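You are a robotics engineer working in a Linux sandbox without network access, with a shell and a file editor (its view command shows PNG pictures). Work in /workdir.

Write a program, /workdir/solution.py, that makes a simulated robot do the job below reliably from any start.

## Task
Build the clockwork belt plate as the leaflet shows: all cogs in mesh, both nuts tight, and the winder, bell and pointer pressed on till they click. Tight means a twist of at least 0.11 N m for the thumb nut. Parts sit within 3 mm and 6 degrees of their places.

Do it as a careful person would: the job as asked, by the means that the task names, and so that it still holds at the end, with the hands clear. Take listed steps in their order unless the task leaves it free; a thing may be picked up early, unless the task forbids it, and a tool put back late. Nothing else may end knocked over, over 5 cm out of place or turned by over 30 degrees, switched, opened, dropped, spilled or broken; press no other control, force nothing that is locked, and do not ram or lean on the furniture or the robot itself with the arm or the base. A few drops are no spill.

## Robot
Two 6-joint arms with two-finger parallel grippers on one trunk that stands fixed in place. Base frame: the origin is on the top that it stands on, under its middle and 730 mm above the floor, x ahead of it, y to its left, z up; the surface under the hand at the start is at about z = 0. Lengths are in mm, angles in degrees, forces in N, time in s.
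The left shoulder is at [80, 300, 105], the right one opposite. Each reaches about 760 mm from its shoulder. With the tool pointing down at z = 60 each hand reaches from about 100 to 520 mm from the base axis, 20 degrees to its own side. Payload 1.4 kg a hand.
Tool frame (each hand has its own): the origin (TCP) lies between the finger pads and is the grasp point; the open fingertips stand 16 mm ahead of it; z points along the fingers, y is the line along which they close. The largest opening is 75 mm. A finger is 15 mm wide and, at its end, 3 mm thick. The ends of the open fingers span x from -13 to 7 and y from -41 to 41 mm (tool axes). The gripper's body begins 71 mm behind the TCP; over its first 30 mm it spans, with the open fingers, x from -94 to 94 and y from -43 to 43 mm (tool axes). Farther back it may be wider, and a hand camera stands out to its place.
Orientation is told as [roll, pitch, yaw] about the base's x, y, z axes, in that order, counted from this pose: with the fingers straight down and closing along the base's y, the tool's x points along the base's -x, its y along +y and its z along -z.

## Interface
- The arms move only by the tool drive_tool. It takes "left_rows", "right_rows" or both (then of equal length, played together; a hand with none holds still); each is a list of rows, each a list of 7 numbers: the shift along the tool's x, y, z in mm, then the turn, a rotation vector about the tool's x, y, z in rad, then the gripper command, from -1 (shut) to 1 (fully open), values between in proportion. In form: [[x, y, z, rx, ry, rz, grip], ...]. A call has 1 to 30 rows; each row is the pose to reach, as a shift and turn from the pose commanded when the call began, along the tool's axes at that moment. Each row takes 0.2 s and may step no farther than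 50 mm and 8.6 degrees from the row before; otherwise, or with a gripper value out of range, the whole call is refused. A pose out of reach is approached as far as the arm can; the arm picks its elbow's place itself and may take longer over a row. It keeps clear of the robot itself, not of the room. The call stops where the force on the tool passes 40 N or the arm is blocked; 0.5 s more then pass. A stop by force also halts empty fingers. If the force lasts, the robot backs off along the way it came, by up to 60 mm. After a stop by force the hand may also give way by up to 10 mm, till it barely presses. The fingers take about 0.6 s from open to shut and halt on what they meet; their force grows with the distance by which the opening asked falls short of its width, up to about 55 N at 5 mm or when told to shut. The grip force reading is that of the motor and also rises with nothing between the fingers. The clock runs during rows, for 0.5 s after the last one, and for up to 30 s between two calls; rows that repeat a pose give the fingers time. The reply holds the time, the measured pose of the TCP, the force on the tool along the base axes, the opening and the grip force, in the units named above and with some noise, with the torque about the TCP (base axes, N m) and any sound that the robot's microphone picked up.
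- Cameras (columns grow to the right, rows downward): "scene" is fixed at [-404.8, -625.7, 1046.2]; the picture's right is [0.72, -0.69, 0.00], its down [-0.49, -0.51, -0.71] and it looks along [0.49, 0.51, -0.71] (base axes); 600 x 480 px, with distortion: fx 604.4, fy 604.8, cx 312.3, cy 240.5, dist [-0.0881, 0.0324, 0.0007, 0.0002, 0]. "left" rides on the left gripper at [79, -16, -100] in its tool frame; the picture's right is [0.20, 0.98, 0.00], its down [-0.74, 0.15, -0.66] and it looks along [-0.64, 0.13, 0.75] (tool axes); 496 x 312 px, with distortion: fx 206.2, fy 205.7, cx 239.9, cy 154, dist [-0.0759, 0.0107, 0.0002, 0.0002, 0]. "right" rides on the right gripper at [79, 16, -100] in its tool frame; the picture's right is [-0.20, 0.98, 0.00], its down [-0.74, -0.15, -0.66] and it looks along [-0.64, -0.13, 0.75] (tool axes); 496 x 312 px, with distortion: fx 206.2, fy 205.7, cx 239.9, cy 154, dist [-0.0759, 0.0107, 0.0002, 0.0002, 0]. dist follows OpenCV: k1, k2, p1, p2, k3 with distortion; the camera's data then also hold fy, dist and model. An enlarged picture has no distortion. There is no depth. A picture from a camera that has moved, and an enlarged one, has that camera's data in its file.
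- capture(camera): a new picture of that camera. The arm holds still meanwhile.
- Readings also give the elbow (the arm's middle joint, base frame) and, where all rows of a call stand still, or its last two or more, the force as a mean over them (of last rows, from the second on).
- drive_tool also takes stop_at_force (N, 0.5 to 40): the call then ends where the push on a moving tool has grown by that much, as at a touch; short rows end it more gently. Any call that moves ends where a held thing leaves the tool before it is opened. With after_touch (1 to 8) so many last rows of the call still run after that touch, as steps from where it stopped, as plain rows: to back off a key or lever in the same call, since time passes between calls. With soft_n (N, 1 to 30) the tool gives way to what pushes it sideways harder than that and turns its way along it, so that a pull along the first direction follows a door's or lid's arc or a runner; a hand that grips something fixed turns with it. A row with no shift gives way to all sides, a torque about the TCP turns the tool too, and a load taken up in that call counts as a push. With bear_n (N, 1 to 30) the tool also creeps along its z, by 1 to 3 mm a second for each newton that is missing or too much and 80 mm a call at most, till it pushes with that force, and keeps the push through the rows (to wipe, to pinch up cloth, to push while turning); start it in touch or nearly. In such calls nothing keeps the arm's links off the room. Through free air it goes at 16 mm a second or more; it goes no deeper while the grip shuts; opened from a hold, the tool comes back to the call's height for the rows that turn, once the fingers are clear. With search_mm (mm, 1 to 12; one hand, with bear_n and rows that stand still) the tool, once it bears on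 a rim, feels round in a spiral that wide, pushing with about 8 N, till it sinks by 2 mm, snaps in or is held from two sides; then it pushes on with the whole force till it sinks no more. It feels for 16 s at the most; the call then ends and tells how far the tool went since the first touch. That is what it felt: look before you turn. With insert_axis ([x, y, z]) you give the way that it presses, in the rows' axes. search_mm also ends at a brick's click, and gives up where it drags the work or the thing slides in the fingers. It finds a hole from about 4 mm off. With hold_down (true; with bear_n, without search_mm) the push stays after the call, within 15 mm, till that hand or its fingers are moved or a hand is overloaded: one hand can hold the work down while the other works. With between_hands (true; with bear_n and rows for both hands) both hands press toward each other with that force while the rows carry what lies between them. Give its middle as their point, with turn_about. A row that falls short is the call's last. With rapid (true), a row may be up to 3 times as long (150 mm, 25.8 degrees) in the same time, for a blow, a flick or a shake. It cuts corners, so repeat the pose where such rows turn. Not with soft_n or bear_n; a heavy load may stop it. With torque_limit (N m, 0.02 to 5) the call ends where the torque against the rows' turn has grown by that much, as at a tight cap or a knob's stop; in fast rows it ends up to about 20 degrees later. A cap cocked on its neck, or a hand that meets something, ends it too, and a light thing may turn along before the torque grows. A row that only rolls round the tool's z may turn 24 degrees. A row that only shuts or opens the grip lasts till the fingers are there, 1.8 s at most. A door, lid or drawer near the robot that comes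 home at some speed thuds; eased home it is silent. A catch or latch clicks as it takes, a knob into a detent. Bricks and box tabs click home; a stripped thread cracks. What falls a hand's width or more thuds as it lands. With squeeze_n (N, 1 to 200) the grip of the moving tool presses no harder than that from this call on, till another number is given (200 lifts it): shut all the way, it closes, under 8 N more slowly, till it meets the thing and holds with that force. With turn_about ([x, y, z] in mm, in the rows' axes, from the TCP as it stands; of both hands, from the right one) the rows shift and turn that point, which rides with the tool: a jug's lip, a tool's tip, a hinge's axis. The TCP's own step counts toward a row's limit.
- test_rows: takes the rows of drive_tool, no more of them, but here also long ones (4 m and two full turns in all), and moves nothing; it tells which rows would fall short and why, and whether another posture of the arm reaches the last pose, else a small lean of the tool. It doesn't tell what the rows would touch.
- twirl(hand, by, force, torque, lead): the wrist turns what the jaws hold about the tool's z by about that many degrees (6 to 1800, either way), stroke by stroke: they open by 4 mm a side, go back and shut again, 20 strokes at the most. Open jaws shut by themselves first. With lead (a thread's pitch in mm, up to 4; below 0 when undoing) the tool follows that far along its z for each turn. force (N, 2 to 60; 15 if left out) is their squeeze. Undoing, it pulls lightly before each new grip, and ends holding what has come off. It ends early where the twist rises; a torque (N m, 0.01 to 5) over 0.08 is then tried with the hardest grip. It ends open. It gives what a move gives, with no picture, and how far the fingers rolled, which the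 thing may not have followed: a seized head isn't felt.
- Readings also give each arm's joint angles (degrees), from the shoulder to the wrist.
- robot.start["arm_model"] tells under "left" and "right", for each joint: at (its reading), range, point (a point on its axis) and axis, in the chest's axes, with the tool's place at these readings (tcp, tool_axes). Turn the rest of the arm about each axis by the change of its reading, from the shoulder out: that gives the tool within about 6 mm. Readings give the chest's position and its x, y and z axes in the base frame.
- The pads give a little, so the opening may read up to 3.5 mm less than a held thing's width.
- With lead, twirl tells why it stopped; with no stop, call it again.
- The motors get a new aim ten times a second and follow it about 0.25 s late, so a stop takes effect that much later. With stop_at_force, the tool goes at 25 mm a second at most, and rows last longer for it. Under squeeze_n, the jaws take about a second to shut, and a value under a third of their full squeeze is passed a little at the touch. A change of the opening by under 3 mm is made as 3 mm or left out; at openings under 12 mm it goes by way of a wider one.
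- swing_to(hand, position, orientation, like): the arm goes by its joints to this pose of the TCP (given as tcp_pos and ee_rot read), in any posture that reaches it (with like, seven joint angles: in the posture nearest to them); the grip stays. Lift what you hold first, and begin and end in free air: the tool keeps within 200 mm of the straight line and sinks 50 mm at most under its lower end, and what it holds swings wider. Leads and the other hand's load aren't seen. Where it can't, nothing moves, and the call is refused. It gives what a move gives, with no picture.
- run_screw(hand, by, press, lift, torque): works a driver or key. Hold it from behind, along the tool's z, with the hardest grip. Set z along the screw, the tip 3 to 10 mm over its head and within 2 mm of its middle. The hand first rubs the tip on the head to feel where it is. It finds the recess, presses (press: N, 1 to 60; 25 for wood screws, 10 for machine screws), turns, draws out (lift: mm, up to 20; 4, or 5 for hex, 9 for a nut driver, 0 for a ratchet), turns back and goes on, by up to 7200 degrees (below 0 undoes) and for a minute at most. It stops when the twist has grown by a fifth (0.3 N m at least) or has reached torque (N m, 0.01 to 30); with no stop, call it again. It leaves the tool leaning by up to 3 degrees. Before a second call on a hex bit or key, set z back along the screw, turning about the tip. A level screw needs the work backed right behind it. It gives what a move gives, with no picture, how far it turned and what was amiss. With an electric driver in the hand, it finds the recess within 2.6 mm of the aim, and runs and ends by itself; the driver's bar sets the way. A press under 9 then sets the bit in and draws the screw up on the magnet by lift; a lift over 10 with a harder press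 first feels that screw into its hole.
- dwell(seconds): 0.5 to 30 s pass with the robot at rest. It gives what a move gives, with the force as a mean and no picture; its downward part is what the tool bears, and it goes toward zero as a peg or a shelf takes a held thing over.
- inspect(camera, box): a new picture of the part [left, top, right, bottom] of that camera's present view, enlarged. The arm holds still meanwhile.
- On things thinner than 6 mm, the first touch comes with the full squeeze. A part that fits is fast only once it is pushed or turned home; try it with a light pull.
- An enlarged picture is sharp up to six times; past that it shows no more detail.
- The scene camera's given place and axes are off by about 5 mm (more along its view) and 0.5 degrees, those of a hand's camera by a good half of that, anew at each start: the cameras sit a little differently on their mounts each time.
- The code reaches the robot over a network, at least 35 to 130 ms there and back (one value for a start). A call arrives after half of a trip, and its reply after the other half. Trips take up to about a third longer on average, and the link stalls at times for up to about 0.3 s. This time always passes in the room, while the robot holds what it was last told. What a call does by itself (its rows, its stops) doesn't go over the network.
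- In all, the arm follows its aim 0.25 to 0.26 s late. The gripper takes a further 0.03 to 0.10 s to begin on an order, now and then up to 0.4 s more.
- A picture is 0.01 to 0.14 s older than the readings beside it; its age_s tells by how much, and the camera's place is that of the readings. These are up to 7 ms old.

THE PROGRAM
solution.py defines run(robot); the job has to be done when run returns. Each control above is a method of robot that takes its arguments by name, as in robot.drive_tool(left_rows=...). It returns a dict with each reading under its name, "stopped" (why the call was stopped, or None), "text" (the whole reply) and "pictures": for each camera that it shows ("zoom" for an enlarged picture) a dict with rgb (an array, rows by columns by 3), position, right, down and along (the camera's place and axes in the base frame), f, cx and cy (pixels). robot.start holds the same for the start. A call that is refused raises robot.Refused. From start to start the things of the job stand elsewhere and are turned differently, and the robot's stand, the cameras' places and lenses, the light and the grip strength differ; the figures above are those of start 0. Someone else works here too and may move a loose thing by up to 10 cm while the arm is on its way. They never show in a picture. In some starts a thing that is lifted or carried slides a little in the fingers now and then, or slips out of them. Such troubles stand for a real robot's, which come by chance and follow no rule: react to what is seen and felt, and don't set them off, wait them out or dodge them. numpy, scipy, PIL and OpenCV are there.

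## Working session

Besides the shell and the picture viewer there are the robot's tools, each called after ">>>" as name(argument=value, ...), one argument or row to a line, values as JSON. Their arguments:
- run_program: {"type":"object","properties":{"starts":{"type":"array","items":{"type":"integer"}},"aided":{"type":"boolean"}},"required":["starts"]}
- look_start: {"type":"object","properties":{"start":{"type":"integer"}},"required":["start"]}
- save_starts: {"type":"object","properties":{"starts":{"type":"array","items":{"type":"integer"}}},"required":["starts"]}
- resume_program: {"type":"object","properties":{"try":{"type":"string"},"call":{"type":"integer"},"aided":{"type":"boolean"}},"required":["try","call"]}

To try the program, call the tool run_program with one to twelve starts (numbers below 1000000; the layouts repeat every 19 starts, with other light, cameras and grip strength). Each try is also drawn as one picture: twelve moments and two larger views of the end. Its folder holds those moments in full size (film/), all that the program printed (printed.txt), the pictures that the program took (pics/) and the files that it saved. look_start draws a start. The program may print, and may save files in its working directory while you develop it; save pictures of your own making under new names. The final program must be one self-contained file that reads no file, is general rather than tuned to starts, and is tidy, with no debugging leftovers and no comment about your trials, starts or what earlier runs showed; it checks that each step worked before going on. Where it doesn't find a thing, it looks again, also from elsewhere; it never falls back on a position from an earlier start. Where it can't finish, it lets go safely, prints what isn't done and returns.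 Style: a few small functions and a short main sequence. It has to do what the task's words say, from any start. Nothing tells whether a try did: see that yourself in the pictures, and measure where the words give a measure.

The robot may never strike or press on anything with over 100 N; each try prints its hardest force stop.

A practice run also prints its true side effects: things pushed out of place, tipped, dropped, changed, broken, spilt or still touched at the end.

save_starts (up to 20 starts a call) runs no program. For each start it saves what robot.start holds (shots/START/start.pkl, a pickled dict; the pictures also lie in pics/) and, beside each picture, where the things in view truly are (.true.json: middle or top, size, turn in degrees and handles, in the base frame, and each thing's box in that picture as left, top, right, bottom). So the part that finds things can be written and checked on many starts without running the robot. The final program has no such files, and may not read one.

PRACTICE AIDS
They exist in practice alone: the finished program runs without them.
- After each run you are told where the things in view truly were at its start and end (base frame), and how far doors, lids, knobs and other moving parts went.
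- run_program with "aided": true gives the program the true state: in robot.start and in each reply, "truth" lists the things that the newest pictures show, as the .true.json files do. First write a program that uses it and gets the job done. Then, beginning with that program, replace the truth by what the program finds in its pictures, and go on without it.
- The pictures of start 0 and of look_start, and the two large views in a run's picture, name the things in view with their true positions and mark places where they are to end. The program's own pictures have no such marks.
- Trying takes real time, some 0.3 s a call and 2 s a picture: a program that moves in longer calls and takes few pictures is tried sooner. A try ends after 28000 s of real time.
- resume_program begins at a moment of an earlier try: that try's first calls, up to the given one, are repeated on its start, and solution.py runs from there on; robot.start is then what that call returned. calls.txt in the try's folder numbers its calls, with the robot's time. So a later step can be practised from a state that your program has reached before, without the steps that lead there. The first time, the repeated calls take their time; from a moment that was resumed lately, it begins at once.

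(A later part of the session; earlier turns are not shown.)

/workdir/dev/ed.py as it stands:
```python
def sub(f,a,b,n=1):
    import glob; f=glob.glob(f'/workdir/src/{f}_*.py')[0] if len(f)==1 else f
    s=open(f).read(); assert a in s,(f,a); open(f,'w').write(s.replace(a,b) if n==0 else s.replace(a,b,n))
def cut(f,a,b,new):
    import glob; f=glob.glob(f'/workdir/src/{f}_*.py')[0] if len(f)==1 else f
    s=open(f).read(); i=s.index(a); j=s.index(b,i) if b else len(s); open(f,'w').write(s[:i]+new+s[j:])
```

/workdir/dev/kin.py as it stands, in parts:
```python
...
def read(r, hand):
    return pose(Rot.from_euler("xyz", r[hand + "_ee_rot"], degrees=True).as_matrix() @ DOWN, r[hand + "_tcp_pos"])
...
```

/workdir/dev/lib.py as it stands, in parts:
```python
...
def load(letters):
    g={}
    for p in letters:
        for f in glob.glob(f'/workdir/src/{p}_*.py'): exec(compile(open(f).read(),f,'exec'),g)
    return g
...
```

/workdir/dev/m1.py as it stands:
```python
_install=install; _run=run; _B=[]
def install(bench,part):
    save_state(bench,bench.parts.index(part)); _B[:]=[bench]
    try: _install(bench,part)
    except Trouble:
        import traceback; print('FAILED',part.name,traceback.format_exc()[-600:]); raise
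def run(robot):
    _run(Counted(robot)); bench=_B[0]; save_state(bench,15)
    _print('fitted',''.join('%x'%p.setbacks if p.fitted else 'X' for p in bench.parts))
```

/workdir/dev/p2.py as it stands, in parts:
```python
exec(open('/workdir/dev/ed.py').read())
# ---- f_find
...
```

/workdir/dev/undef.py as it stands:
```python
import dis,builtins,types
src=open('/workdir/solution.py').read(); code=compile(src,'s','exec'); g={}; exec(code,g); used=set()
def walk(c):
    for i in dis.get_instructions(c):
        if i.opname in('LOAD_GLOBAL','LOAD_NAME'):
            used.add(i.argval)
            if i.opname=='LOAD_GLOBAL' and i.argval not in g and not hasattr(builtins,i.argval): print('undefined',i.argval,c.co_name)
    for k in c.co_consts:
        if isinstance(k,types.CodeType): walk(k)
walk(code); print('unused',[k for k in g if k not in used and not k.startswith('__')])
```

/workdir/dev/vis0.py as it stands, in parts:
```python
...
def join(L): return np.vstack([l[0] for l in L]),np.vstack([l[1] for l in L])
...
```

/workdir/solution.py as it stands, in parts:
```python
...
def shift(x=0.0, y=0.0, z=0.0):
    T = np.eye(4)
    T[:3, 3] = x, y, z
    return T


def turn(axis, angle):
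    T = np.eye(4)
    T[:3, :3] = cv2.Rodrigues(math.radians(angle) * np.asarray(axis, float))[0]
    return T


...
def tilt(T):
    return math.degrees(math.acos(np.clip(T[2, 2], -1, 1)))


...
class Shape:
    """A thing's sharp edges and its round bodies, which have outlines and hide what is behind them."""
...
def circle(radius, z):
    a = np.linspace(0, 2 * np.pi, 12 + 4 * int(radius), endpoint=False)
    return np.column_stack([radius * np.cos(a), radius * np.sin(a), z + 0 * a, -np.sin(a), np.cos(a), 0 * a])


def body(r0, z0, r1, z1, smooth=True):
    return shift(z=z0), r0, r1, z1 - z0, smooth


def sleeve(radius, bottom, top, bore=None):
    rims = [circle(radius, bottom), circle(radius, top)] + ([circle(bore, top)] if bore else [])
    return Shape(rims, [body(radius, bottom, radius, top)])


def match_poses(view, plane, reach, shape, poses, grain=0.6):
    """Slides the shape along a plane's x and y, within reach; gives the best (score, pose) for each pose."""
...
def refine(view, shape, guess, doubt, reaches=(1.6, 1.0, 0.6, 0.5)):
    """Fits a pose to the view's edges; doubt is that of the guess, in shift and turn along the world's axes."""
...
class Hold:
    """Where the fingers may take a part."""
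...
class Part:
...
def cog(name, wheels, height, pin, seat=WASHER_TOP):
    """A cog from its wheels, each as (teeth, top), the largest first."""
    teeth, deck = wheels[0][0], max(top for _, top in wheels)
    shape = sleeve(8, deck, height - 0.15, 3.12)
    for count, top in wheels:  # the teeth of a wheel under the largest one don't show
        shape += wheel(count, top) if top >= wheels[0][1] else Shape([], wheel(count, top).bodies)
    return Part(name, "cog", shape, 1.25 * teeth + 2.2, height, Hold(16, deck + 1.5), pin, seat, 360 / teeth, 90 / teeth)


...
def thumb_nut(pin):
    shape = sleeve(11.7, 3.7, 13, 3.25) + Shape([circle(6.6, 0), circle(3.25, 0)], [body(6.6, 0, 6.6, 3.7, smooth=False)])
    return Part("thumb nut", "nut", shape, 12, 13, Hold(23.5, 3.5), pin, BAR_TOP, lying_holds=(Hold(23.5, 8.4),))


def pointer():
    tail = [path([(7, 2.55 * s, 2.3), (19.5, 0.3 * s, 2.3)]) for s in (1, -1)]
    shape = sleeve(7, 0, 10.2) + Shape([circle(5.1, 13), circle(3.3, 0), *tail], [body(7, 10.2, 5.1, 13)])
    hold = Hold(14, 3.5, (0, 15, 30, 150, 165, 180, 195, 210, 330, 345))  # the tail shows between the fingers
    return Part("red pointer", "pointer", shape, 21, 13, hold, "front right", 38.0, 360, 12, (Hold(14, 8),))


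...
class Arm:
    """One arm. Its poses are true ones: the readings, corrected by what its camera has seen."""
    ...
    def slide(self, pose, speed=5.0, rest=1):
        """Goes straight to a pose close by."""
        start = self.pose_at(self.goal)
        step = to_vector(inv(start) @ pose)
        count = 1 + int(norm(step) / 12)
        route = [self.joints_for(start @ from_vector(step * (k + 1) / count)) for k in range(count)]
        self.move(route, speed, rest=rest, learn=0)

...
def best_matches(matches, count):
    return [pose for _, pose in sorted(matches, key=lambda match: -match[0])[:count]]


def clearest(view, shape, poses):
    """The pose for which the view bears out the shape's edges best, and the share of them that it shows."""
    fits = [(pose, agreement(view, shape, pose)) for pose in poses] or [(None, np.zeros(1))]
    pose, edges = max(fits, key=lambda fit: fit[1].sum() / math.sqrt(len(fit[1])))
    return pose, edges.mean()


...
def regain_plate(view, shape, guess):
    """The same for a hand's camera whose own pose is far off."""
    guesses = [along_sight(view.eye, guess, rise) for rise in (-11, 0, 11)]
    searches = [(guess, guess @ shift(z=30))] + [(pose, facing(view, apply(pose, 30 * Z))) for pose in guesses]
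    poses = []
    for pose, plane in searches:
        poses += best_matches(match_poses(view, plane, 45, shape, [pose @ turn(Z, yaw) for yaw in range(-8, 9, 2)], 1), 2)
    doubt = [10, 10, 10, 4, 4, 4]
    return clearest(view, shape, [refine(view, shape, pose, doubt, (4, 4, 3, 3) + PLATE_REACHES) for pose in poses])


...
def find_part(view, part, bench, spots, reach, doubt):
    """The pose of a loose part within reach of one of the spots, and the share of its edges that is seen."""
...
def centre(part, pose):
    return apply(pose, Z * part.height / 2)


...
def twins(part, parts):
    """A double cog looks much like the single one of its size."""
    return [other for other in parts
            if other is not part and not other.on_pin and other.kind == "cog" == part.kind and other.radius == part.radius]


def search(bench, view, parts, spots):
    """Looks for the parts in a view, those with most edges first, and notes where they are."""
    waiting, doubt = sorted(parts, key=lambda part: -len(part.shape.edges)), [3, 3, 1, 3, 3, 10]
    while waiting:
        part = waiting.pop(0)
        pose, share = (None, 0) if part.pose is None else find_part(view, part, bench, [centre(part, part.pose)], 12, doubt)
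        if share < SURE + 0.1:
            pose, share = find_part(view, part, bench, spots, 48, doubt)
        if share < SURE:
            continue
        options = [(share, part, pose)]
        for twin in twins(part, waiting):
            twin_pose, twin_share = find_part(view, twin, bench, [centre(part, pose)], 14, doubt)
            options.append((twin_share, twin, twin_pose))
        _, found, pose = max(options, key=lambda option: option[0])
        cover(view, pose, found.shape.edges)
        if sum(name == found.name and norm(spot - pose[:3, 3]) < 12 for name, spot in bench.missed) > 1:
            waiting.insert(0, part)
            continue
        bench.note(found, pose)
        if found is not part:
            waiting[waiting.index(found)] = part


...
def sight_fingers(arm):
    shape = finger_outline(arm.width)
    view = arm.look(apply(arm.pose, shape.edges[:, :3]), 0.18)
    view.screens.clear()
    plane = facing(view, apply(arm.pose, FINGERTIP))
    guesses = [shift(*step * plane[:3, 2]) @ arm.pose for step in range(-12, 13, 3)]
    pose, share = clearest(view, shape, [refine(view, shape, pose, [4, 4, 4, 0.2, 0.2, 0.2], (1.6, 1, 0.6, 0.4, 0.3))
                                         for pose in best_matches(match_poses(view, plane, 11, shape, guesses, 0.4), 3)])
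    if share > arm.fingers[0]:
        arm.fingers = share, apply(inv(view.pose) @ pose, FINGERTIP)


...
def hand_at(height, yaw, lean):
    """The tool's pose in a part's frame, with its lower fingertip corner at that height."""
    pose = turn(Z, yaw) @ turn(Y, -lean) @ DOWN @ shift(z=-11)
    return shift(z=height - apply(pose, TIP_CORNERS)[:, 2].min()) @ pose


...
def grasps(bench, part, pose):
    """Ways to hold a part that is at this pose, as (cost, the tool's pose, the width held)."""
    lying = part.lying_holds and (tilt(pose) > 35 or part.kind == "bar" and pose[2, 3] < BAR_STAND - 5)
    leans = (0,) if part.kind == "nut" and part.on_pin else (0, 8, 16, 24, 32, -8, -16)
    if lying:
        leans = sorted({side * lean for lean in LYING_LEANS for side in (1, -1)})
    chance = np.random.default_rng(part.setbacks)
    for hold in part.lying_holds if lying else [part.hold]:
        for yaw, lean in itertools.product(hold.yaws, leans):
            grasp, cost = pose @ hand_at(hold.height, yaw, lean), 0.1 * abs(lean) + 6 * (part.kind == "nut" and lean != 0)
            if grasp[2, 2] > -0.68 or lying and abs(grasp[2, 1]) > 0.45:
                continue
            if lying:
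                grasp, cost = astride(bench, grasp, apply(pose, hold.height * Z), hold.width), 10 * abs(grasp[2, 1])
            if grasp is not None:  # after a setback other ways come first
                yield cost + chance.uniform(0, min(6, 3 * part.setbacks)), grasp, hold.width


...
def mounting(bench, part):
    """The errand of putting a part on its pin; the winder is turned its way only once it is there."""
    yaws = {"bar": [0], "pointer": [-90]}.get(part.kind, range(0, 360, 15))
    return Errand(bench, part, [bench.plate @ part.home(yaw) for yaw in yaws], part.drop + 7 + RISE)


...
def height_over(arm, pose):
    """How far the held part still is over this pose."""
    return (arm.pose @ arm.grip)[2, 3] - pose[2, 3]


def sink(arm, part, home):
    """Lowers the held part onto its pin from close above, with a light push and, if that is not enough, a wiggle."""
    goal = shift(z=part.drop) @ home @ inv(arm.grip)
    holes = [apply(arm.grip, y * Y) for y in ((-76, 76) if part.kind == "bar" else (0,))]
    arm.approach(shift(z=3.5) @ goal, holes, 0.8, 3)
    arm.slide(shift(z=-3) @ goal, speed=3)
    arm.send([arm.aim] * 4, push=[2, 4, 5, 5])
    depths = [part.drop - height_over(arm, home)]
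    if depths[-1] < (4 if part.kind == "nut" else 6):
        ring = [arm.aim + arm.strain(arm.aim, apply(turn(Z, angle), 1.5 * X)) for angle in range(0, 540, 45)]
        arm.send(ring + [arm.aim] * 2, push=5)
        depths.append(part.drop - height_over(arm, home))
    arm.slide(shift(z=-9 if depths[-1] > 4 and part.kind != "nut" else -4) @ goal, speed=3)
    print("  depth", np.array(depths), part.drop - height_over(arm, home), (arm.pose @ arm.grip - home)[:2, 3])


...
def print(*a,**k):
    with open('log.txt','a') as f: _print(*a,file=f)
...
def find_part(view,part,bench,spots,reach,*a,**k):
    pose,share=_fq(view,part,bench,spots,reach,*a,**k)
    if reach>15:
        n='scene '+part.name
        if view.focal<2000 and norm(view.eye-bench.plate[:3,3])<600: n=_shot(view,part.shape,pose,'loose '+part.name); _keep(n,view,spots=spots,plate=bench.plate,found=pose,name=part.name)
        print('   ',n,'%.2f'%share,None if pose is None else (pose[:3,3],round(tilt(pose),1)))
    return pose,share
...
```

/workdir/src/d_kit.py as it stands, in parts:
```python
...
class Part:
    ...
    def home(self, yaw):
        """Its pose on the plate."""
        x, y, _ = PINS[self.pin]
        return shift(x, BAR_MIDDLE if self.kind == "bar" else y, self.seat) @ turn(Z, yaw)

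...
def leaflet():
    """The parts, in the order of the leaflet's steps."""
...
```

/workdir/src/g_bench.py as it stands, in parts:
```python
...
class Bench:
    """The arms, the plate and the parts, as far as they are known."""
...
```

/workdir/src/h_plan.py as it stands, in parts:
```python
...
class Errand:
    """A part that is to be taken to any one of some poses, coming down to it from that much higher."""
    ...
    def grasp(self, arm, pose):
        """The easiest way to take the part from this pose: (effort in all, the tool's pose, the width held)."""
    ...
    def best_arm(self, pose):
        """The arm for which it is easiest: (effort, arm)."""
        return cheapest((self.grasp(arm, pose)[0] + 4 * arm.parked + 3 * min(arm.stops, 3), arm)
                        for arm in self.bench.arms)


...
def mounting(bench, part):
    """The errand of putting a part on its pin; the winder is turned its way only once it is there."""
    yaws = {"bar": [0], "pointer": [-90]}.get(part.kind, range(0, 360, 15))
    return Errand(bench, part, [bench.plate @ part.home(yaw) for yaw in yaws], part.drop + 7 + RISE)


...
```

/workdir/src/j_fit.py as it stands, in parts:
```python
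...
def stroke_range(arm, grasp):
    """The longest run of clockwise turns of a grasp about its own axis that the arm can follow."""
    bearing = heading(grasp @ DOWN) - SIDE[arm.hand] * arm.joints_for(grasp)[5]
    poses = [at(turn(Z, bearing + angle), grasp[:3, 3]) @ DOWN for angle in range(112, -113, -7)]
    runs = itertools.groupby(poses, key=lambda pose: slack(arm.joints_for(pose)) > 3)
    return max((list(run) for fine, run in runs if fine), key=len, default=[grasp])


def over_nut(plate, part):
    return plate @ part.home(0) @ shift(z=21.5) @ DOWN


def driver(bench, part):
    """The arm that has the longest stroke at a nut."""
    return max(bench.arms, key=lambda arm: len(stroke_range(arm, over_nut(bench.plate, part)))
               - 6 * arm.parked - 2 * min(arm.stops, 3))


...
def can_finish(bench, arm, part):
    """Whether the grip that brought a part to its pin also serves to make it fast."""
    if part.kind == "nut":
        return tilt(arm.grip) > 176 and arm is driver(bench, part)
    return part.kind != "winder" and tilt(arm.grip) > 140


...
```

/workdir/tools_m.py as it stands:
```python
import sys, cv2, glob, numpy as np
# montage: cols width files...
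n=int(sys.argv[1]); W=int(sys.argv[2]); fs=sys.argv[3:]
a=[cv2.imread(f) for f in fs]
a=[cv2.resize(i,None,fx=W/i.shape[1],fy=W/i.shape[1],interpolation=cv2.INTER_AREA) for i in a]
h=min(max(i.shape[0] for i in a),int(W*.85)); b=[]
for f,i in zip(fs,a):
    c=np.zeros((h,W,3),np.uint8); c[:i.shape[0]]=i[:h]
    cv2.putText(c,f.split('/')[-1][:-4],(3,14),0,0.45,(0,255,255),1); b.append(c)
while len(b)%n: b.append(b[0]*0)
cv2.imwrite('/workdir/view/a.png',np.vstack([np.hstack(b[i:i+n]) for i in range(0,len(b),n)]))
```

```bash
cd /workdir && cat src/c_shape.py
```

```text
# ---------------------------------------------------------------- shapes

class Shape:
    """A thing's sharp edges and its round bodies, which have outlines and hide what is behind them."""

    def __init__(self, edges=(), bodies=()):
        self.edges = np.vstack([np.zeros((0, 6)), *edges])  # rows of point and direction
        self.bodies = list(bodies)  # (frame at the foot, lower radius, upper radius, height, smooth)

    def __add__(self, other):
        return Shape([self.edges, other.edges], self.bodies + other.bodies)

    def placed(self, T):
        return Shape([move_edges(T, self.edges)], [(T @ frame, *rest) for frame, *rest in self.bodies])

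    def seen_from(self, eye):
        edges = [self.edges]
        for frame, r0, r1, height, smooth in self.bodies:
            x, y, z = apply(inv(frame), eye)
            sine = (r0 + (r1 - r0) * z / height) / (math.hypot(x, y) + 1e-9)
            if smooth and height > 2 and abs(sine) < 1:
                for a in math.atan2(y, x) + np.array([1, -1]) * math.acos(sine):
                    ends = [(r * math.cos(a), r * math.sin(a), h) for r, h in ((r0, 0), (r1, height))]
                    edges.append(move_edges(frame, path(ends)))
        edges = np.vstack(edges)
        return edges[~self.hides(edges[:, :3], eye)]

    def hides(self, points, eye):
        hidden = np.zeros(len(points), bool)
        for frame, r0, r1, height, _ in self.bodies:
            start = apply(inv(frame), points)
            ray = apply(inv(frame), eye) - start
            ends = np.sort(([0.05, height - 0.05] - start[:, 2:]) / ray[:, 2:], axis=1).clip(0, 1)
            nearest = -(start * ray)[:, :2].sum(axis=1) / (ray[:, :2] ** 2).sum(axis=1)
            inside = start + nearest.clip(*ends.T)[:, None] * ray
            radius = r0 + (r1 - r0) * inside[:, 2] / height
            hidden |= (ends[:, 1] > ends[:, 0]) & (norm(inside[:, :2], axis=1) < radius - 0.05)
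        return hidden


def move_edges(T, edges):
    return np.hstack([apply(T, edges[:, :3]), edges[:, 3:] @ T[:3, :3].T])


def path(corners, spacing=1.2):
    edges = []
    for a, b in itertools.pairwise(np.array(corners, float)):
        count = max(1, round(norm(b - a) / spacing))
        edges += [np.r_[a + (b - a) * (k + 0.5) / count, unit(b - a)] for k in range(count)]
    return np.array(edges)


def circle(radius, z):
    a = np.linspace(0, 2 * np.pi, 12 + 4 * int(radius), endpoint=False)
    return np.column_stack([radius * np.cos(a), radius * np.sin(a), z + 0 * a, -np.sin(a), np.cos(a), 0 * a])


def body(r0, z0, r1, z1, smooth=True):
    return shift(z=z0), r0, r1, z1 - z0, smooth


def sleeve(radius, bottom, top, bore=None):
    rims = [circle(radius, bottom), circle(radius, top)] + ([circle(bore, top)] if bore else [])
    return Shape(rims, [body(radius, bottom, radius, top)])


def match_poses(view, plane, reach, shape, poses, grain=0.6):
    """Slides the shape along a plane's x and y, within reach; gives the best (score, pose) for each pose."""
    grain = max(grain, view.grain(plane[:3, 3]))
    eye, drawings = apply(inv(plane), view.eye), []
    for pose in poses:
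        edges = move_edges(inv(plane) @ pose, shape.seen_from(apply(inv(pose), view.eye)))
        start, end = ((eye + (points - eye) * eye[2] / (eye[2] - points[:, 2:]))[:, :2] / grain
                      for points in (edges[:, :3], edges[:, :3] + 0.01 * edges[:, 3:]))
        drawings.append((start.round().astype(int), (unit(end - start) @ [1, 1j]) ** 2))
    steps = int(reach / grain)
    half = min(400, steps + max(abs(spots).max() for spots, _ in drawings) + 3)
    size = cv2.getOptimalDFTSize(2 * half)
    field = fft.fft2(edge_directions(view, plane @ shift(-half * grain, -half * grain), grain, size))
    results = []
    for pose, (spots, directions) in zip(poses, drawings):
        template = np.zeros((size, size), np.complex64)
        np.add.at(template, tuple(spots.T[::-1] % size), directions / len(spots))
        scores = fft.ifft2(field * fft.fft2(template).conj()).real
        scores = scores[half - steps:half + steps + 1, half - steps:half + steps + 1]
        cell = np.array(np.unravel_index(scores.argmax(), scores.shape))[::-1]
        results.append((scores.max(), shift(*plane[:3, :2] @ (cell - steps) * grain) @ pose))
    return results


def facing(view, point):
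    """The plane through a point that is square to the line of sight."""
    up = unit(view.eye - point)
    side = unit(np.cross(view.pose[:3, 1], up))
    plane = shift(*point)
    plane[:3, :3] = np.column_stack([side, np.cross(up, side), up])
    return plane


def edge_directions(view, plane, grain, size):
    """The view, laid flat on a plane, as complex numbers that hold twice the angle of its edges."""
    cells = np.dstack([*np.mgrid[:2 * size, :2 * size][::-1] - 0.5, np.zeros((2 * size, 2 * size))])
    pixels = view.pixels(apply(plane, cells * grain / 2))
    image = cv2.resize(sample(view.smooth, pixels), (size, size), interpolation=cv2.INTER_AREA)
    shown = cv2.erode(sample(1 - view.covered, pixels[::2, ::2]), np.ones((5, 5)))
    slope = (cv2.Sobel(image, -1, 0, 1) - 1j * cv2.Sobel(image, -1, 1, 0)) / 8
    field = shown * (slope ** 2).sum(axis=2) / ((abs(slope) ** 2).sum(axis=2) + 0.25 ** 2)
    return cv2.GaussianBlur(np.dstack([field.real, field.imag]), (0, 0), 1.0) @ np.array([1, 1j], np.complex64)


def projected(view, shape, pose):
    """The edge points of a shape that the view shows, their pixels and the edges' normals there."""
    edges = move_edges(pose, shape.seen_from(apply(inv(pose), view.eye)))
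    pixels = view.pixels(edges[:, :3])
    normals = unit(view.pixels(edges[:, :3] + 0.01 * edges[:, 3:]) - pixels)[:, ::-1] * [1, -1]
    shown = view.shows(pixels + 3 * normals) & view.shows(pixels - 3 * normals)
    for hides in view.screens:
        shown &= ~hides(apply(inv(view.pose), edges[:, :3]))
    return edges[shown, :3], pixels[shown], normals[shown]


def agreement(view, shape, pose):
    """For each edge point that is shown: 1 if the view has such an edge there, about 0 if not."""
    _, pixels, normals = projected(view, shape, pose)
    if len(pixels) < 12:
        return np.zeros(1)
    steps = np.stack([normals, normals[:, ::-1] * [1, -1]], axis=1)
    slopes = sample(view.smooth, pixels[:, None] + steps) - sample(view.smooth, pixels[:, None] - steps)
    across, along = (slopes ** 2).sum(axis=2).T
    return (across - along) / (across + along + 0.5 ** 2)


def refine(view, shape, guess, doubt, reaches=(1.6, 1.0, 0.6, 0.5)):
    """Fits a pose to the view's edges; doubt is that of the guess, in shift and turn along the world's axes."""
    change, pose = np.zeros(6), guess
    for reach in reaches:
        points, pixels, normals = projected(view, shape, pose)
        if len(points) < 12:
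            break
        grain = view.grain(points.mean(axis=0))
        window = max(1.5, reach / grain)
        offsets, strengths = view.edges(pixels, normals, round(window))
        across = np.column_stack([((view.pixels(points + 0.01 * axis) - pixels) * normals).sum(axis=1) / 0.01
                                  for axis in (X, Y, Z)])
        slopes = np.hstack([across, np.radians(np.cross(points - pose[:3, 3], across))])
        wanted, prior = offsets + slopes @ change, np.diag(1 / np.square(doubt))
        trust = np.minimum(strengths / 0.5, 1) ** 2 * (grain / (0.06 + grain / 5)) ** 2 * min(1, 30 / len(points))
        for _ in range(4):
            weights = trust / (1 + ((wanted - slopes @ change) / (0.5 * window)) ** 2) ** 2
            change = np.linalg.solve(slopes.T * weights @ slopes + prior, slopes.T * weights @ wanted)
        pose = at(turn(change[3:], 1) @ guess, guess[:3, 3] + change[:3])
    return pose
```

```bash
cd /workdir && python3 tools_m.py 3 500 runs/032_start105/v166*.jpg runs/032_start105/v167*.jpg runs/032_start105/v169*.jpg runs/032_start105/v171*.jpg runs/032_start105/v173*.jpg runs/032_start105/v176*.jpg; ls runs/032_start105 | grep -v "^v" | head -30
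```

```text
calls.txt
film
film.png
log.txt
mosaic.pkl
pics
printed.txt
solution.py
state00.pkl
state01.pkl
state02.pkl
state03.pkl
state04.pkl
state05.pkl
state06.pkl
state07.pkl
state08.pkl
state09.pkl
state10.pkl
state11.pkl
state12.pkl
state13.pkl
state14.pkl
state15.pkl
```

View /workdir/view/a.png

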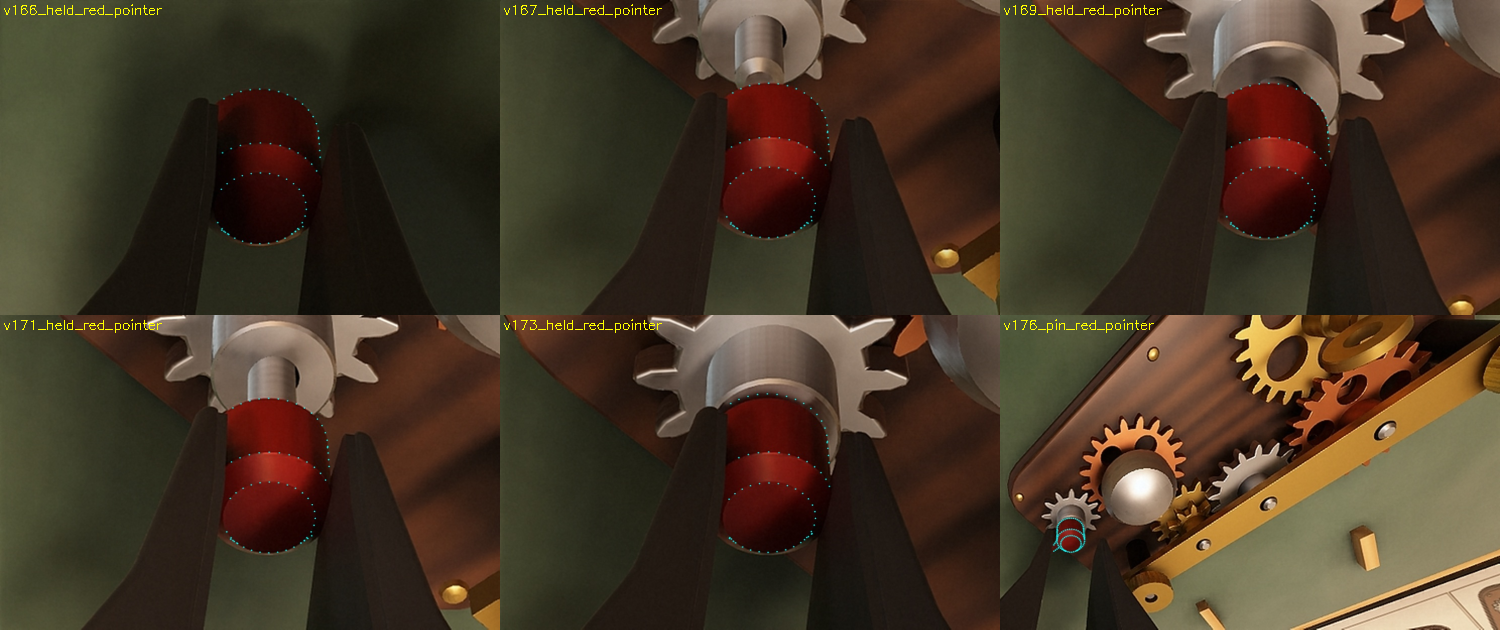

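```bash
cd /workdir && nproc; for d in runs/032_*; do echo $d $(head -1 $d/log.txt) $(grep "== step" $d/log.txt | tail -1); done; cat build.py; grep -n "print(" src/*.py | cut -c1-140; awk 'length>120{print FILENAME": "FNR": "length}' src/*.py
```

```text
2
runs/032_start100 Fri Dec 25 17:42:39 2026 == step 15 : call 918, 5381 s, sim 1828
runs/032_start101 Fri Dec 25 17:44:18 2026 == step 15 : call 745, 3693 s, sim 1184
runs/032_start102 Fri Dec 25 17:43:25 2026 == step 15 : call 714, 3573 s, sim 1077
runs/032_start103 Fri Dec 25 17:43:27 2026 == step 15 : call 926, 4386 s, sim 1440
runs/032_start104 Fri Dec 25 17:42:38 2026 == step 15 : call 757, 3823 s, sim 1126
runs/032_start105 Fri Dec 25 17:44:16 2026 == step 15 : call 775, 3745 s, sim 1184
runs/032_start106 Fri Dec 25 17:44:20 2026 == step 15 : call 591, 3206 s, sim 975
runs/032_start107 Fri Dec 25 17:43:25 2026 == step 15 : call 721, 3619 s, sim 1181
runs/032_start108 Fri Dec 25 17:42:38 2026 == step 15 : call 731, 3707 s, sim 1097
runs/032_start109 Fri Dec 25 17:44:18 2026 == step 15 : call 1025, 4880 s, sim 1824
runs/032_start110 Fri Dec 25 17:43:25 2026 == step 15 : call 835, 4077 s, sim 1412
runs/032_start111 Fri Dec 25 17:42:38 2026 == step 15 : call 765, 4068 s, sim 1250
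import sys,glob
parts=sys.argv[1:]
out=[]
for p in parts:
    if len(p)==1: p=glob.glob(f'/workdir/src/{p}_*.py')[0]
    out.append(open(p).read().rstrip('\n'))
open('/workdir/solution.py','w').write('\n\n\n'.join(out)+'\n')
src/e_arm.py:173:            print("   gap", apply(self.pose, np.array(points)) - apply(goal, np.array(points)), self.q - q, q)
src/i_skill.py:71:    print("  loose", pose[:3, 3], error)
src/i_skill.py:95:    print("  check", share, height, miss, tilt(inv(home) @ pose), heading(inv(plate) @ pose))
src/i_skill.py:175:        print(part.name, part.pose[:3, 3], arm.hand, cost)
src/j_fit.py:52:    print("  depth", np.array(depths), part.drop - height_over(arm, home), (arm.pose @ arm.grip - home)[:2, 3])
src/j_fit.py:70:    print("  entry", depth, rough_depth, miss, tilt(inv(home) @ pose))
src/j_fit.py:109:        print("  seat", step, height_over(arm, home), arm.reply[arm.hand + "_force"])
src/j_fit.py:120:        print("  press", force, height_over(arm, home), (arm.pose @ arm.grip - home)[:2, 3], heading(inv(home) @ arm.pose @
src/j_fit.py:157:        print("  twist", twist(arm), arm.aim - arm.q, arm.q[5])
src/j_fit.py:189:        print("  stroke", first, arm.q[5], left, twist(arm))
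src/k_main.py:55:            print(f"Setback: {trouble}.")
src/k_main.py:89:        print(f"Giving up: {trouble}.")
src/k_main.py:92:    print("Not fitted: " + ", ".join(left) if left else "All parts are fitted.")
src/d_kit.py: 124: 121
src/d_kit.py: 144: 122
src/f_find.py: 54: 122
src/g_bench.py: 101: 123
src/g_bench.py: 109: 124
src/g_bench.py: 156: 121
src/h_plan.py: 72: 122
src/j_fit.py: 120: 166
```

```bash
cd /workdir && cat src/a_geom.py src/b_view.py
```

```text
"""Builds the clockwork belt plate. Lengths are in mm, angles in degrees, poses are 4 x 4."""
import contextlib
import functools
import itertools
import math
import re
import time
from dataclasses import dataclass

import cv2
import numpy as np
from scipy import fft
from scipy.optimize import least_squares
from scipy.spatial.transform import Rotation

# ---------------------------------------------------------------- geometry

X, Y, Z = np.eye(3)
inv = np.linalg.inv
norm = np.linalg.norm


class Trouble(Exception):
    """A step did not work."""


class Stopped(Trouble):
    """An arm was stopped on its way."""


def shift(x=0.0, y=0.0, z=0.0):
    T = np.eye(4)
    T[:3, 3] = x, y, z
    return T


def turn(axis, angle):
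    T = np.eye(4)
    T[:3, :3] = cv2.Rodrigues(math.radians(angle) * np.asarray(axis, float))[0]
    return T


def from_vector(v):
    """The pose for a shift and a rotation vector."""
    return shift(*v[:3]) @ turn(v[3:], 1)


def to_vector(T):
    return np.r_[T[:3, 3], Rotation.from_matrix(T[:3, :3]).as_rotvec(degrees=True)]


def apply(T, points):
    return points @ T[:3, :3].T + T[:3, 3]


def at(T, position):
    """The pose T, moved to another position."""
    return shift(*(position - T[:3, 3])) @ T


def along_sight(eye, T, rise):
    """The pose T, slid along the line of sight till it is that much higher."""
    ray = T[:3, 3] - eye
    return shift(*ray * rise / ray[2]) @ T


def heading(T):
    return math.degrees(math.atan2(T[1, 0], T[0, 0]))


def levelled(T, height=0.0):
    return shift(*T[:2, 3], height) @ turn(Z, heading(T))


def tilt(T):
    return math.degrees(math.acos(np.clip(T[2, 2], -1, 1)))


def unit(v):
    return v / (norm(v, axis=-1, keepdims=True) + 1e-9)


# ---------------------------------------------------------------- kinematics

SIDE = {"left": 1, "right": -1}
DOWN = turn(Y, 180)
SHOULDER, UPPER_ARM, FOREARM, BEND, WRIST = 20.0, 264.0, 252.24, 13.76, 74.0
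FLANGE = shift(44.0, 0, 166.3)
LOWEST = np.array([-148, -88, BEND + 14, -88, 2, -118.0])  # with the elbow short of straight
HIGHEST = np.array([173, 118, 175, 88, 178, 118.0])
HAND_BALLS = np.array([(-23, 0, -21, 49), (-28, 27, -92, 49), (-40, -24, -73, 39), (-39, 21, -175, 50),
                       (66, -15, -100, 22.0)])  # middle, radius
TRUNK_RODS = np.array([(0, 0, 0, 0, 0, 900, 10), (0, 0, 0, 0, 0, 10, 65),
                       (60, 300, 0, 0, 0, 72, 80), (60, -300, 0, 0, 0, 250, 125.0)])  # start, run, radius


def arm_base(hand):
    return np.array([60, 300 * SIDE[hand], 105.0])


def forward(hand, q):
    """The tool's pose for six joint angles."""
    s = SIDE[hand]
    a, b = math.radians(q[1]), math.radians(q[1] + q[2] - BEND)
    wrist = shift(SHOULDER + UPPER_ARM * math.sin(a) + FOREARM * math.sin(b), 0,
                  UPPER_ARM * math.cos(a) + FOREARM * math.cos(b))
    return (shift(*arm_base(hand)) @ turn(Z, -s * q[0]) @ wrist @ turn(Y, sum(q[1:4]) - 180)
            @ shift(z=-WRIST) @ turn(X, s * (q[4] - 90)) @ turn(Z, s * q[5]) @ DOWN @ FLANGE)


def inverse(hand, T):
    """The joint angles for a tool pose; beyond the arm's length the elbow comes out straight."""
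    s = SIDE[hand]
    w = T[:3, 3] - T[:3, :3] @ FLANGE[:3, 3] - arm_base(hand)
    yaw = math.degrees(math.atan2(w[1], w[0]))
    R = turn(Z, -yaw) @ T @ DOWN
    pitch, side, roll = math.atan2(R[0, 2], R[2, 2]), -math.asin(R[1, 2]), math.atan2(R[1, 0], R[1, 1])
    r, h = math.hypot(w[0], w[1]) - SHOULDER + WRIST * math.sin(pitch), w[2] + WRIST * math.cos(pitch)
    c = min(1, max(-1, (r * r + h * h - UPPER_ARM ** 2 - FOREARM ** 2) / (2 * UPPER_ARM * FOREARM)))
    lift = math.atan2(r, h) - math.atan2(FOREARM * math.sqrt(1 - c * c), UPPER_ARM + FOREARM * c)
    q2, q3 = math.degrees(lift), math.degrees(math.acos(c)) + BEND
    return np.array([-s * yaw, q2, q3, math.degrees(pitch) + 180 - q2 - q3,
                     90 + s * math.degrees(side), s * math.degrees(roll)])


def body_gap(q):
    """How far the left hand and forearm, or the right ones alike, stay from the rest of the robot."""
    centres = apply(forward("left", q), HAND_BALLS[:, :3])[:, None]
    shoulder = shift(*arm_base("left")) @ turn(Z, -q[0]) @ shift(SHOULDER) @ turn(Y, q[1])
    rods = np.vstack([TRUNK_RODS, np.r_[shoulder[:3, 3], UPPER_ARM * shoulder[:3, 2], 45]])
    offsets, along = centres - rods[:, :3], rods[:, 3:6]
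    share = ((offsets * along).sum(axis=2) / (along ** 2).sum(axis=1)).clip(0, 1)
    forearm = apply(shoulder @ shift(z=UPPER_ARM) @ turn(Y, q[2] - BEND), np.outer([0.25, 0.5, 0.75, 1], FOREARM * Z))
    return min((norm(offsets - share[..., None] * along, axis=2) - rods[:, 6] - HAND_BALLS[:, 3:]).min(),
               norm(forearm[:, :2], axis=1).min() - 85)


def slack(q):
    """How far the joints are from their limits and the arm from the robot's body."""
    return min((q - LOWEST).min(), (HIGHEST - q).min(), 4.5 + body_gap(q) / 6)


def tool_reading(reply, hand):
    T = shift(*reply[hand + "_tcp_pos"])
    T[:3, :3] = Rotation.from_euler("xyz", reply[hand + "_ee_rot"], degrees=True).as_matrix()
    return T @ DOWN
# ---------------------------------------------------------------- pictures

class View:
    """A picture without distortion, with its camera's pose, focal length and centre."""

    def __init__(self, rgb, pose, focal, centre):
        self.rgb, self.pose, self.focal, self.centre = rgb, pose, focal, centre
        self.smooth = cv2.GaussianBlur(np.sqrt(rgb.astype(np.float32) + 8), (0, 0), 0.8)
        self.covered = (rgb.max(axis=2) == 0).astype(np.uint8)
        self.screens = []  # each tells which points, given in the camera's frame, it hides

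    @property
    def eye(self):
        return self.pose[:3, 3]

    def pixels(self, points):
        local = apply(inv(self.pose), points)
        return local[..., :2] / np.maximum(local[..., 2:], 1) * self.focal + self.centre

    def shows(self, pixels):
        return sample(1 - self.covered, pixels.reshape(-1, 1, 2)).ravel() > 0

    def grain(self, point):
        """The width of a pixel at that point."""
        return apply(inv(self.pose), point)[2] / self.focal

    def edges(self, pixels, normals, reach):
        """For each pixel: how far along its normal the best edge lies, and how strong it is."""
        steps = np.arange(-reach - 1, reach + 1.01, 0.5)
        lines = pixels[:, None] + steps[:, None] * normals[:, None]
        along = (normals[:, ::-1] * [1, -1])[:, None]
        colour = sum(sample(self.smooth, lines + k * along) for k in (-1, 0, 1)) / 3
        slope, steps = norm(colour[:, 2:] - colour[:, :-2], axis=2), steps[2:-2]
        before, here, after = slope[:, :-2], slope[:, 1:-1], slope[:, 2:]
        peaks = here * (here >= after) * (here > before)
        best = np.arange(len(pixels)), (peaks * np.exp(-(steps / reach) ** 2)).argmax(axis=1)
        vertex = (before - after)[best] / ((before + after - 2 * here)[best] - 1e-9)
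        return steps[best[1]] + np.clip(vertex / 4, -0.5, 0.5), peaks[best]


def sample(image, pixels):
    return cv2.remap(image, pixels.astype(np.float32), None, cv2.INTER_LINEAR)


def camera_pose(picture):
    T = shift(*picture["position"])
    T[:3, :3] = Rotation.from_matrix(np.column_stack([picture[k] for k in ("right", "down", "along")])).as_matrix()
    return T


def photograph(robot, camera, pose, points, zoom):
    """One view of all the points, put together from enlarged pictures."""
    lens = robot.start["pictures"][camera]
    size = np.array(lens["rgb"].shape[1::-1])
    local = apply(inv(pose), points)
    rays = local[:, :2] / np.maximum(local[:, 2:], 1)
    r2 = (rays ** 2).sum(axis=1, keepdims=True)
    spots = rays * (1 + lens["dist"][0] * r2 + lens["dist"][1] * r2 ** 2) * lens["f"] + [lens["cx"], lens["cy"]]
    hull = cv2.convexHull(np.clip(spots, 0, size).astype(np.float32))
    low, span = hull.min(axis=(0, 1)), np.ptp(hull, axis=(0, 1))
    count = np.maximum(np.ceil(span * zoom / size - 0.25), 1).astype(int)
    tile = size * np.clip(((span / count + 4) / size).max(), 1 / 6, 1)
    tiles = []
    for index in np.ndindex(*count):
        corner = np.clip(low + (np.array(index) + 0.5) * span / count - tile / 2, 0, size - tile)
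        frame = (corner + tile * [[0, 0], [1, 0], [1, 1], [0, 1]]).astype(np.float32)
        if not tiles or cv2.intersectConvexConvex(hull, frame)[0] > 0:
            box = [int(round(v)) for v in (*corner, *(corner + tile))]
            tiles.append(robot.inspect(camera=camera, box=box)["pictures"]["zoom"])
    return View(*stitch(tiles, pose))


def stitch(tiles, pose):
    focal = max(t["f"] for t in tiles)
    spans = np.array([[(np.array(corner) - [t["cx"], t["cy"]]) * focal / t["f"]
                       for corner in ((0, 0), t["rgb"].shape[1::-1])] for t in tiles])
    centre = -spans[:, 0].min(axis=0)
    width, height = np.round(spans[:, 1].max(axis=0) + centre).astype(int)
    rgb = np.zeros((height, width, 3), np.uint8)
    for t, span in zip(tiles, spans):
        warp = np.column_stack([np.eye(2) * focal / t["f"], span[0] + centre])
        cv2.warpAffine(np.maximum(t["rgb"], 1), warp, (width, height), rgb, borderMode=cv2.BORDER_TRANSPARENT)
    return rgb, pose, focal, centre
```

```bash
cd /workdir && cat > /tmp/e.py <<'EOF'
exec(open('/workdir/dev/ed.py').read())
sub('j','''    """Whether the grip that brought a part to its pin also serves to make it fast."""
''','''    """Whether the grip that brought a part to its pin serves to make it fast; not for caps that must point a way."""
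''')
sub('j','''return part.kind != "winder" and tilt(arm.grip) > 140''','''return part.kind not in ("winder", "pointer") and tilt(arm.grip) > 140''')
sub('d','''    hold = Hold(14, 3.5, (0, 15, 30, 150, 165, 180, 195, 210, 330, 345))  # the tail shows between the fingers''',
'''    hold = Hold(14, 3.5, (0, 15, 30, 150, 165, 180, 195, 210, 330, 345))  # with the tail between the fingers''')
sub('d','''    return Part(name, "cog", shape, 1.25 * teeth + 2.2, height, Hold(16, deck + 1.5), pin, seat, 360 / teeth, 90 / teeth)''',
'''    hold = Hold(16, deck + 1.5)
    return Part(name, "cog", shape, 1.25 * teeth + 2.2, height, hold, pin, seat, 360 / teeth, 90 / teeth)''')
sub('d','''    shape = sleeve(11.7, 3.7, 13, 3.25) + Shape([circle(6.6, 0), circle(3.25, 0)], [body(6.6, 0, 6.6, 3.7, smooth=False)])
''','''    neck = Shape([circle(6.6, 0), circle(3.25, 0)], [body(6.6, 0, 6.6, 3.7, smooth=False)])
    shape = sleeve(11.7, 3.7, 13, 3.25) + neck
''')
sub('f','''        poses += best_matches(match_poses(view, plane, 45, shape, [pose @ turn(Z, yaw) for yaw in range(-8, 9, 2)], 1), 2)
''','''        turned = [pose @ turn(Z, yaw) for yaw in range(-8, 9, 2)]
        poses += best_matches(match_poses(view, plane, 45, shape, turned, 1), 2)
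''')
sub('g','''    return [other for other in parts
            if other is not part and not other.on_pin and other.kind == "cog" == part.kind and other.radius == part.radius]''',
'''    return [other for other in parts if other is not part and not other.on_pin
            and other.kind == "cog" == part.kind and other.radius == part.radius]''')
sub('g','''        pose, share = (None, 0) if part.pose is None else find_part(view, part, bench, [centre(part, part.pose)], 12, doubt)
''','''        last = [] if part.pose is None else [centre(part, part.pose)]
        pose, share = find_part(view, part, bench, last, 12, doubt)
''')
sub('g','''    pose, share = clearest(view, shape, [refine(view, shape, pose, [4, 4, 4, 0.2, 0.2, 0.2], (1.6, 1, 0.6, 0.4, 0.3))
                                         for pose in best_matches(match_poses(view, plane, 11, shape, guesses, 0.4), 3)])
''','''    poses = [refine(view, shape, pose, [4, 4, 4, 0.2, 0.2, 0.2], (1.6, 1, 0.6, 0.4, 0.3))
             for pose in best_matches(match_poses(view, plane, 11, shape, guesses, 0.4), 3)]
    pose, share = clearest(view, shape, poses)
''')
sub('h','''            grasp, cost = pose @ hand_at(hold.height, yaw, lean), 0.1 * abs(lean) + 6 * (part.kind == "nut" and lean != 0)
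''','''            grasp = pose @ hand_at(hold.height, yaw, lean)
            cost = 0.1 * abs(lean) + 6 * (part.kind == "nut" and lean != 0)
''')
sub('h','''the winder is turned its way only once it is there."""''','''the winder is turned its way only once it is there."""''')
sub('j','''    depths = [part.drop - height_over(arm, home)]
    if depths[-1] < (4 if part.kind == "nut" else 6):
''','''    if part.drop - height_over(arm, home) < (4 if part.kind == "nut" else 6):
''')
sub('j','''        depths.append(part.drop - height_over(arm, home))
    arm.slide(shift(z=-9 if depths[-1] > 4 and part.kind != "nut" else -4) @ goal, speed=3)
    print("  depth", np.array(depths), part.drop''','''    depth = part.drop - height_over(arm, home)
    arm.slide(shift(z=-9 if depth > 4 and part.kind != "nut" else -4) @ goal, speed=3)
    print("  depth", depth, part.drop''')
EOF
python3 /tmp/e.py
cat > build.py <<'EOF'
import sys,glob,re
parts=sys.argv[1:]
out=[]
for p in parts:
    if len(p)==1: p=glob.glob(f'/workdir/src/{p}_*.py')[0]
    out.append(open(p).read().rstrip('\n'))
text='\n\n\n'.join(out)+'\n'
if not any('dev/' in p for p in parts):
    text=''.join(l for l in text.splitlines(True) if not re.match(r'\s*print\(("  |part\.name, )',l))
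open('/workdir/solution.py','w').write(text)
EOF
python3 build.py src/*.py && python3 dev/undef.py; grep -n "print(" solution.py; awk 'length>120' solution.py; python3 -c "import ast;ast.parse(open('solution.py').read())"; wc solution.py; cat dev/r.py; ls dev
```

```text
unused ['run']
1805:            print(f"Setback: {trouble}.")
1839:        print(f"Giving up: {trouble}.")
1842:    print("Not fitted: " + ", ".join(left) if left else "All parts are fitted.")
 1842 11448 86923 solution.py
def run(robot):
    bench,first=load_state(robot,'/workdir/runs/STATE')
    for i,part in list(enumerate(bench.parts))[first:LAST]:
        save_state(bench,i); install(bench,part)
    save_state(bench,LAST)
    for arm in bench.arms: arm.park()
_r.py
c1.py
c2.py
c3.py
calarm.py
calarm2.py
calplate.py
calplate2.py
dims.py
dims2.py
e1.py
e2.py
e3.py
e4.py
ed.py
fing.py
fing2.py
first.pkl
fr.py
kin.py
lib.py
log.py
m1.py
misc.py
mk_first.py
p1.py
p2.py
r.py
selfc.py
selfc2.py
st.py
t14.py
t2.py
t8.py
t_find.py
t_fing.py
t_first.py
t_nut.py
t_park.py
t_plan.py
t_q.py
t_right.py
t_search.py
t_stray.py
t_stray0.py
undef.py
vis0.py
x1.py
x10.py
x2.py
x3.py
x4.py
x5.py
x6.py
x7.py
x8.py
x9.py
```

```bash
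cd /workdir && cat dev/lib.py | head -30; cat dev/t_nut.py | head -30
```

```text
import glob,pickle,sys,time,json
def load(letters):
    g={}
    for p in letters:
        for f in glob.glob(f'/workdir/src/{p}_*.py'): exec(compile(open(f).read(),f,'exec'),g)
    return g
globals().update({k:v for k,v in load('abcdefghijk').items() if not k.startswith('__')})
np.set_printoptions(precision=2,suppress=True,linewidth=200)
def picview(p,pose=None): return View(np.maximum(p['rgb'],1),camera_pose(p) if pose is None else pose,p['f'],np.array([p['cx'],p['cy']]))
def overlay(v,items,size=400,margin=15,box=None):
    U=[projected(v,s,T)[1] for s,T in items]; A=np.vstack(U+[v.pixels(T[:3,3])[None] for s,T in items])
    c=(A.min(0)+A.max(0))/2; h=np.ptp(A,axis=0).max()/2+margin; k=size/2/h
    M=np.array([[k,0,size/2-k*c[0]],[0,k,size/2-k*c[1]]])
    im=cv2.warpAffine(v.rgb[:,:,::-1].copy(),M,(size,size),flags=cv2.INTER_CUBIC)
    for u,col in zip(U,itertools.cycle([(255,255,0),(255,0,255),(0,255,0)])):
        for p in u@M[:,:2].T+M[:,2]: cv2.circle(im,tuple(int(x) for x in np.round(p*16)),14,col,-1,cv2.LINE_AA,4)
    return im
def sheet(ims,cols,name='/workdir/view/a.png'):
    ims=list(ims)
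    while len(ims)%cols: ims.append(0*ims[0])
    cv2.imwrite(name,np.vstack([np.hstack(ims[i:i+cols]) for i in range(0,len(ims),cols)]))
def label(im,t):
    cv2.putText(im,t,(3,14),0,.45,(0,0,0),3); cv2.putText(im,t,(3,14),0,.45,(255,255,255),1); return im
def bundle(views,poses,make,par,free,doubt,reaches=(1.2,.8,.5,.4,.4,.4),sig=1.):
    par=dict(par); g0=list(poses); poses=list(poses); ch=np.zeros((len(poses),6))
    for reach in reaches:
        Js,rs,Ws,wins=[],[],[],[]
        sh=make(**par)
        alts=[make(**{**par,f:par[f]+1e-3}) for f in free]
        for i,(v,T) in enumerate(zip(views,poses)):
exec(open('/workdir/dev/lib.py').read())
def make(rb,zb,rs,zs,zh,rh):
    return sleeve(rh,zh,13,3.25)+Shape([circle(rb,zb),circle(3.25,zb),circle(rs,zs)],[body(rb,zb,rb,zs),body(rs,zs,rs,zh,smooth=False)])
par=dict(rb=6,zb=0,rs=8,zs=3,zh=3.9,rh=11.7)
V=[];P=[]
for f in sorted(glob.glob('/workdir/runs/030_*5[15]/stray10_?.pkl')):
    v,d=loadview(f); t=d['truth']; b=Bench.__new__(Bench); b.parts=leaflet(); b.board=b.plate=d['plate']
    part=b.parts[10]; part.shape=make(**par); c=np.array(t['centre'],float)
    poses=[shift(*c[:2],9)@p for p in part.fallen_poses if abs(tilt(p)-t['tilt'])<5]
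    T,s=best_fit(v,part,best_matches(match_poses(v,shift(*c),16,part.shape,poses),4),[3,3,3,3,3,3]); V.append(v); P.append(T); print(s,tilt(T))
par,P=bundle(V,P,make,par,['rb','zb','rs','zs','zh'],[3,3,3,3,3,3])
print([round(tilt(T)) for T in P])
sheet([overlay(v,[(make(**par),T)],380) for v,T in zip(V,P)],4)
```

```bash
cd /workdir && cat > dev/t_drv.py <<'EOF'
exec(open('/workdir/dev/lib.py').read())
def ls(path):
    st=pickle.load(open(path,'rb'))
    b=Bench.__new__(Bench); b.robot,b.parts,b.plate,b.arms=None,leaflet(),st['plate'],[]; b.__dict__.update(st['extra'])
    for p,t in zip(b.parts,st['parts']): p.pose,p.yaw,p.fast,p.fitted=t
    for d in st['arms']:
        a=Arm.__new__(Arm); a.__dict__.update(d); a.stops=d.get('stops',0); b.arms.append(a)
    return b
for r in sorted(glob.glob('/workdir/runs/032_*')):
  for i in (10,11):
    try: b=ls(r+f'/state{i}.pkl')
    except FileNotFoundError: continue
    p=b.parts[i]; t=time.time()
    L=[len(stroke_range(a,over_nut(b.plate,p))) for a in b.arms]
    e=mounting(b,p); c,a=e.best_arm(p.pose) if p.pose is not None else (0,None)
    print(r[-3:],i,b.plate[:2,3],L,[x.parked for x in b.arms],'driver',driver(b,p).hand,'fetch',a and a.hand,round(c,1),round(time.time()-t,1))
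  try: b=ls(r+'/state14.pkl')
  except FileNotFoundError: continue
  p=b.parts[14]; p.yaw=-90; p.pose=b.plate@p.home(-90)
  e=Errand(b,p,[p.pose],10); print('   pointer',[round(e.grasp(a,p.pose)[0],1) for a in b.arms])
EOF
python3 dev/t_drv.py
```

```text
100 10 [319.73 149.37] [33, 1] [np.False_, np.True_] driver left fetch left 14.0 0.4
100 11 [321.58 147.48] [33, 1] [np.False_, np.True_] driver left fetch left 14.0 0.4
   pointer [np.float64(1.5), np.float64(2.4)]
101 10 [320.52 -54.18] [33, 8] [np.True_, np.False_] driver left fetch left 4.2 0.2
101 11 [327.72 -55.82] [1, 33] [np.False_, np.True_] driver right fetch right 4.1 0.1
   pointer [np.float64(4.1), np.float64(3.0)]
102 10 [280.08 195.16] [33, 1] [np.False_, np.True_] driver left fetch left 0.5 0.4
102 11 [277.   194.88] [33, 1] [np.False_, np.True_] driver left fetch left 0.6 0.5
   pointer [np.float64(1.1), np.float64(3.3)]
103 10 [324.77  44.8 ] [33, 1] [np.False_, np.True_] driver left fetch left 0.3 0.2
103 11 [322.56  48.28] [13, 33] [np.False_, np.True_] driver right fetch right 12.8 0.2
   pointer [np.float64(1.8), np.float64(1.9)]
104 10 [329.35 166.58] [33, 1] [np.False_, np.True_] driver left fetch left 0.4 0.2
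104 11 [335.91 168.92] [33, 1] [np.False_, np.True_] driver left fetch left 7.1 0.4
   pointer [np.float64(1.4), np.float64(2.0)]
105 10 [313.95 142.5 ] [33, 1] [np.False_, np.True_] driver left fetch left 13.9 0.4
105 11 [314.84 144.56] [33, 1] [np.False_, np.True_] driver left fetch left 14.0 0.5
   pointer [np.float64(1.1), np.float64(3.0)]
106 10 [315.26  44.99] [33, 1] [np.False_, np.True_] driver left fetch right 21.5 0.4
106 11 [313.36  46.57] [11, 33] [np.False_, np.True_] driver right fetch right 6.4 0.3
107 10 [324.6   52.26] [33, 1] [np.False_, np.True_] driver left fetch left 7.8 0.2
107 11 [327.8   53.47] [33, 33] [np.False_, np.True_] driver left fetch right 9.4 0.2
   pointer [np.float64(0.4), np.float64(2.1)]
108 10 [ 302.54 -161.86] [6, 33] [np.True_, np.False_] driver right fetch right 6.3 0.4
108 11 [ 299.86 -160.07] [1, 33] [np.True_, np.False_] driver right fetch right 4.6 0.1
   pointer [np.float64(18.8), np.float64(4.4)]
109 10 [312.18  88.27] [33, 1] [np.False_, np.True_] driver left fetch left 13.6 0.5
109 11 [315.18  89.97] [33, 10] [np.False_, np.True_] driver left fetch right 11.0 0.4
   pointer [np.float64(1.2), np.float64(2.1)]
110 10 [315.92 -48.68] [33, 10] [np.True_, np.False_] driver left fetch left 7.4 0.3
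110 11 [311.16 -52.88] [1, 33] [np.False_, np.True_] driver right fetch right 4.4 0.1
111 10 [325.25  45.02] [33, 1] [np.False_, np.True_] driver left fetch left 8.1 0.4
111 11 [327.1   46.43] [12, 33] [np.False_, np.True_] driver right fetch right 7.7 0.4
   pointer [np.float64(2.2), np.float64(1.9)]
```

```bash
cd /workdir && cp -r src src_old7 && python3 build.py src/*.py dev/log.py dev/m1.py
```

```text
(no output)
```

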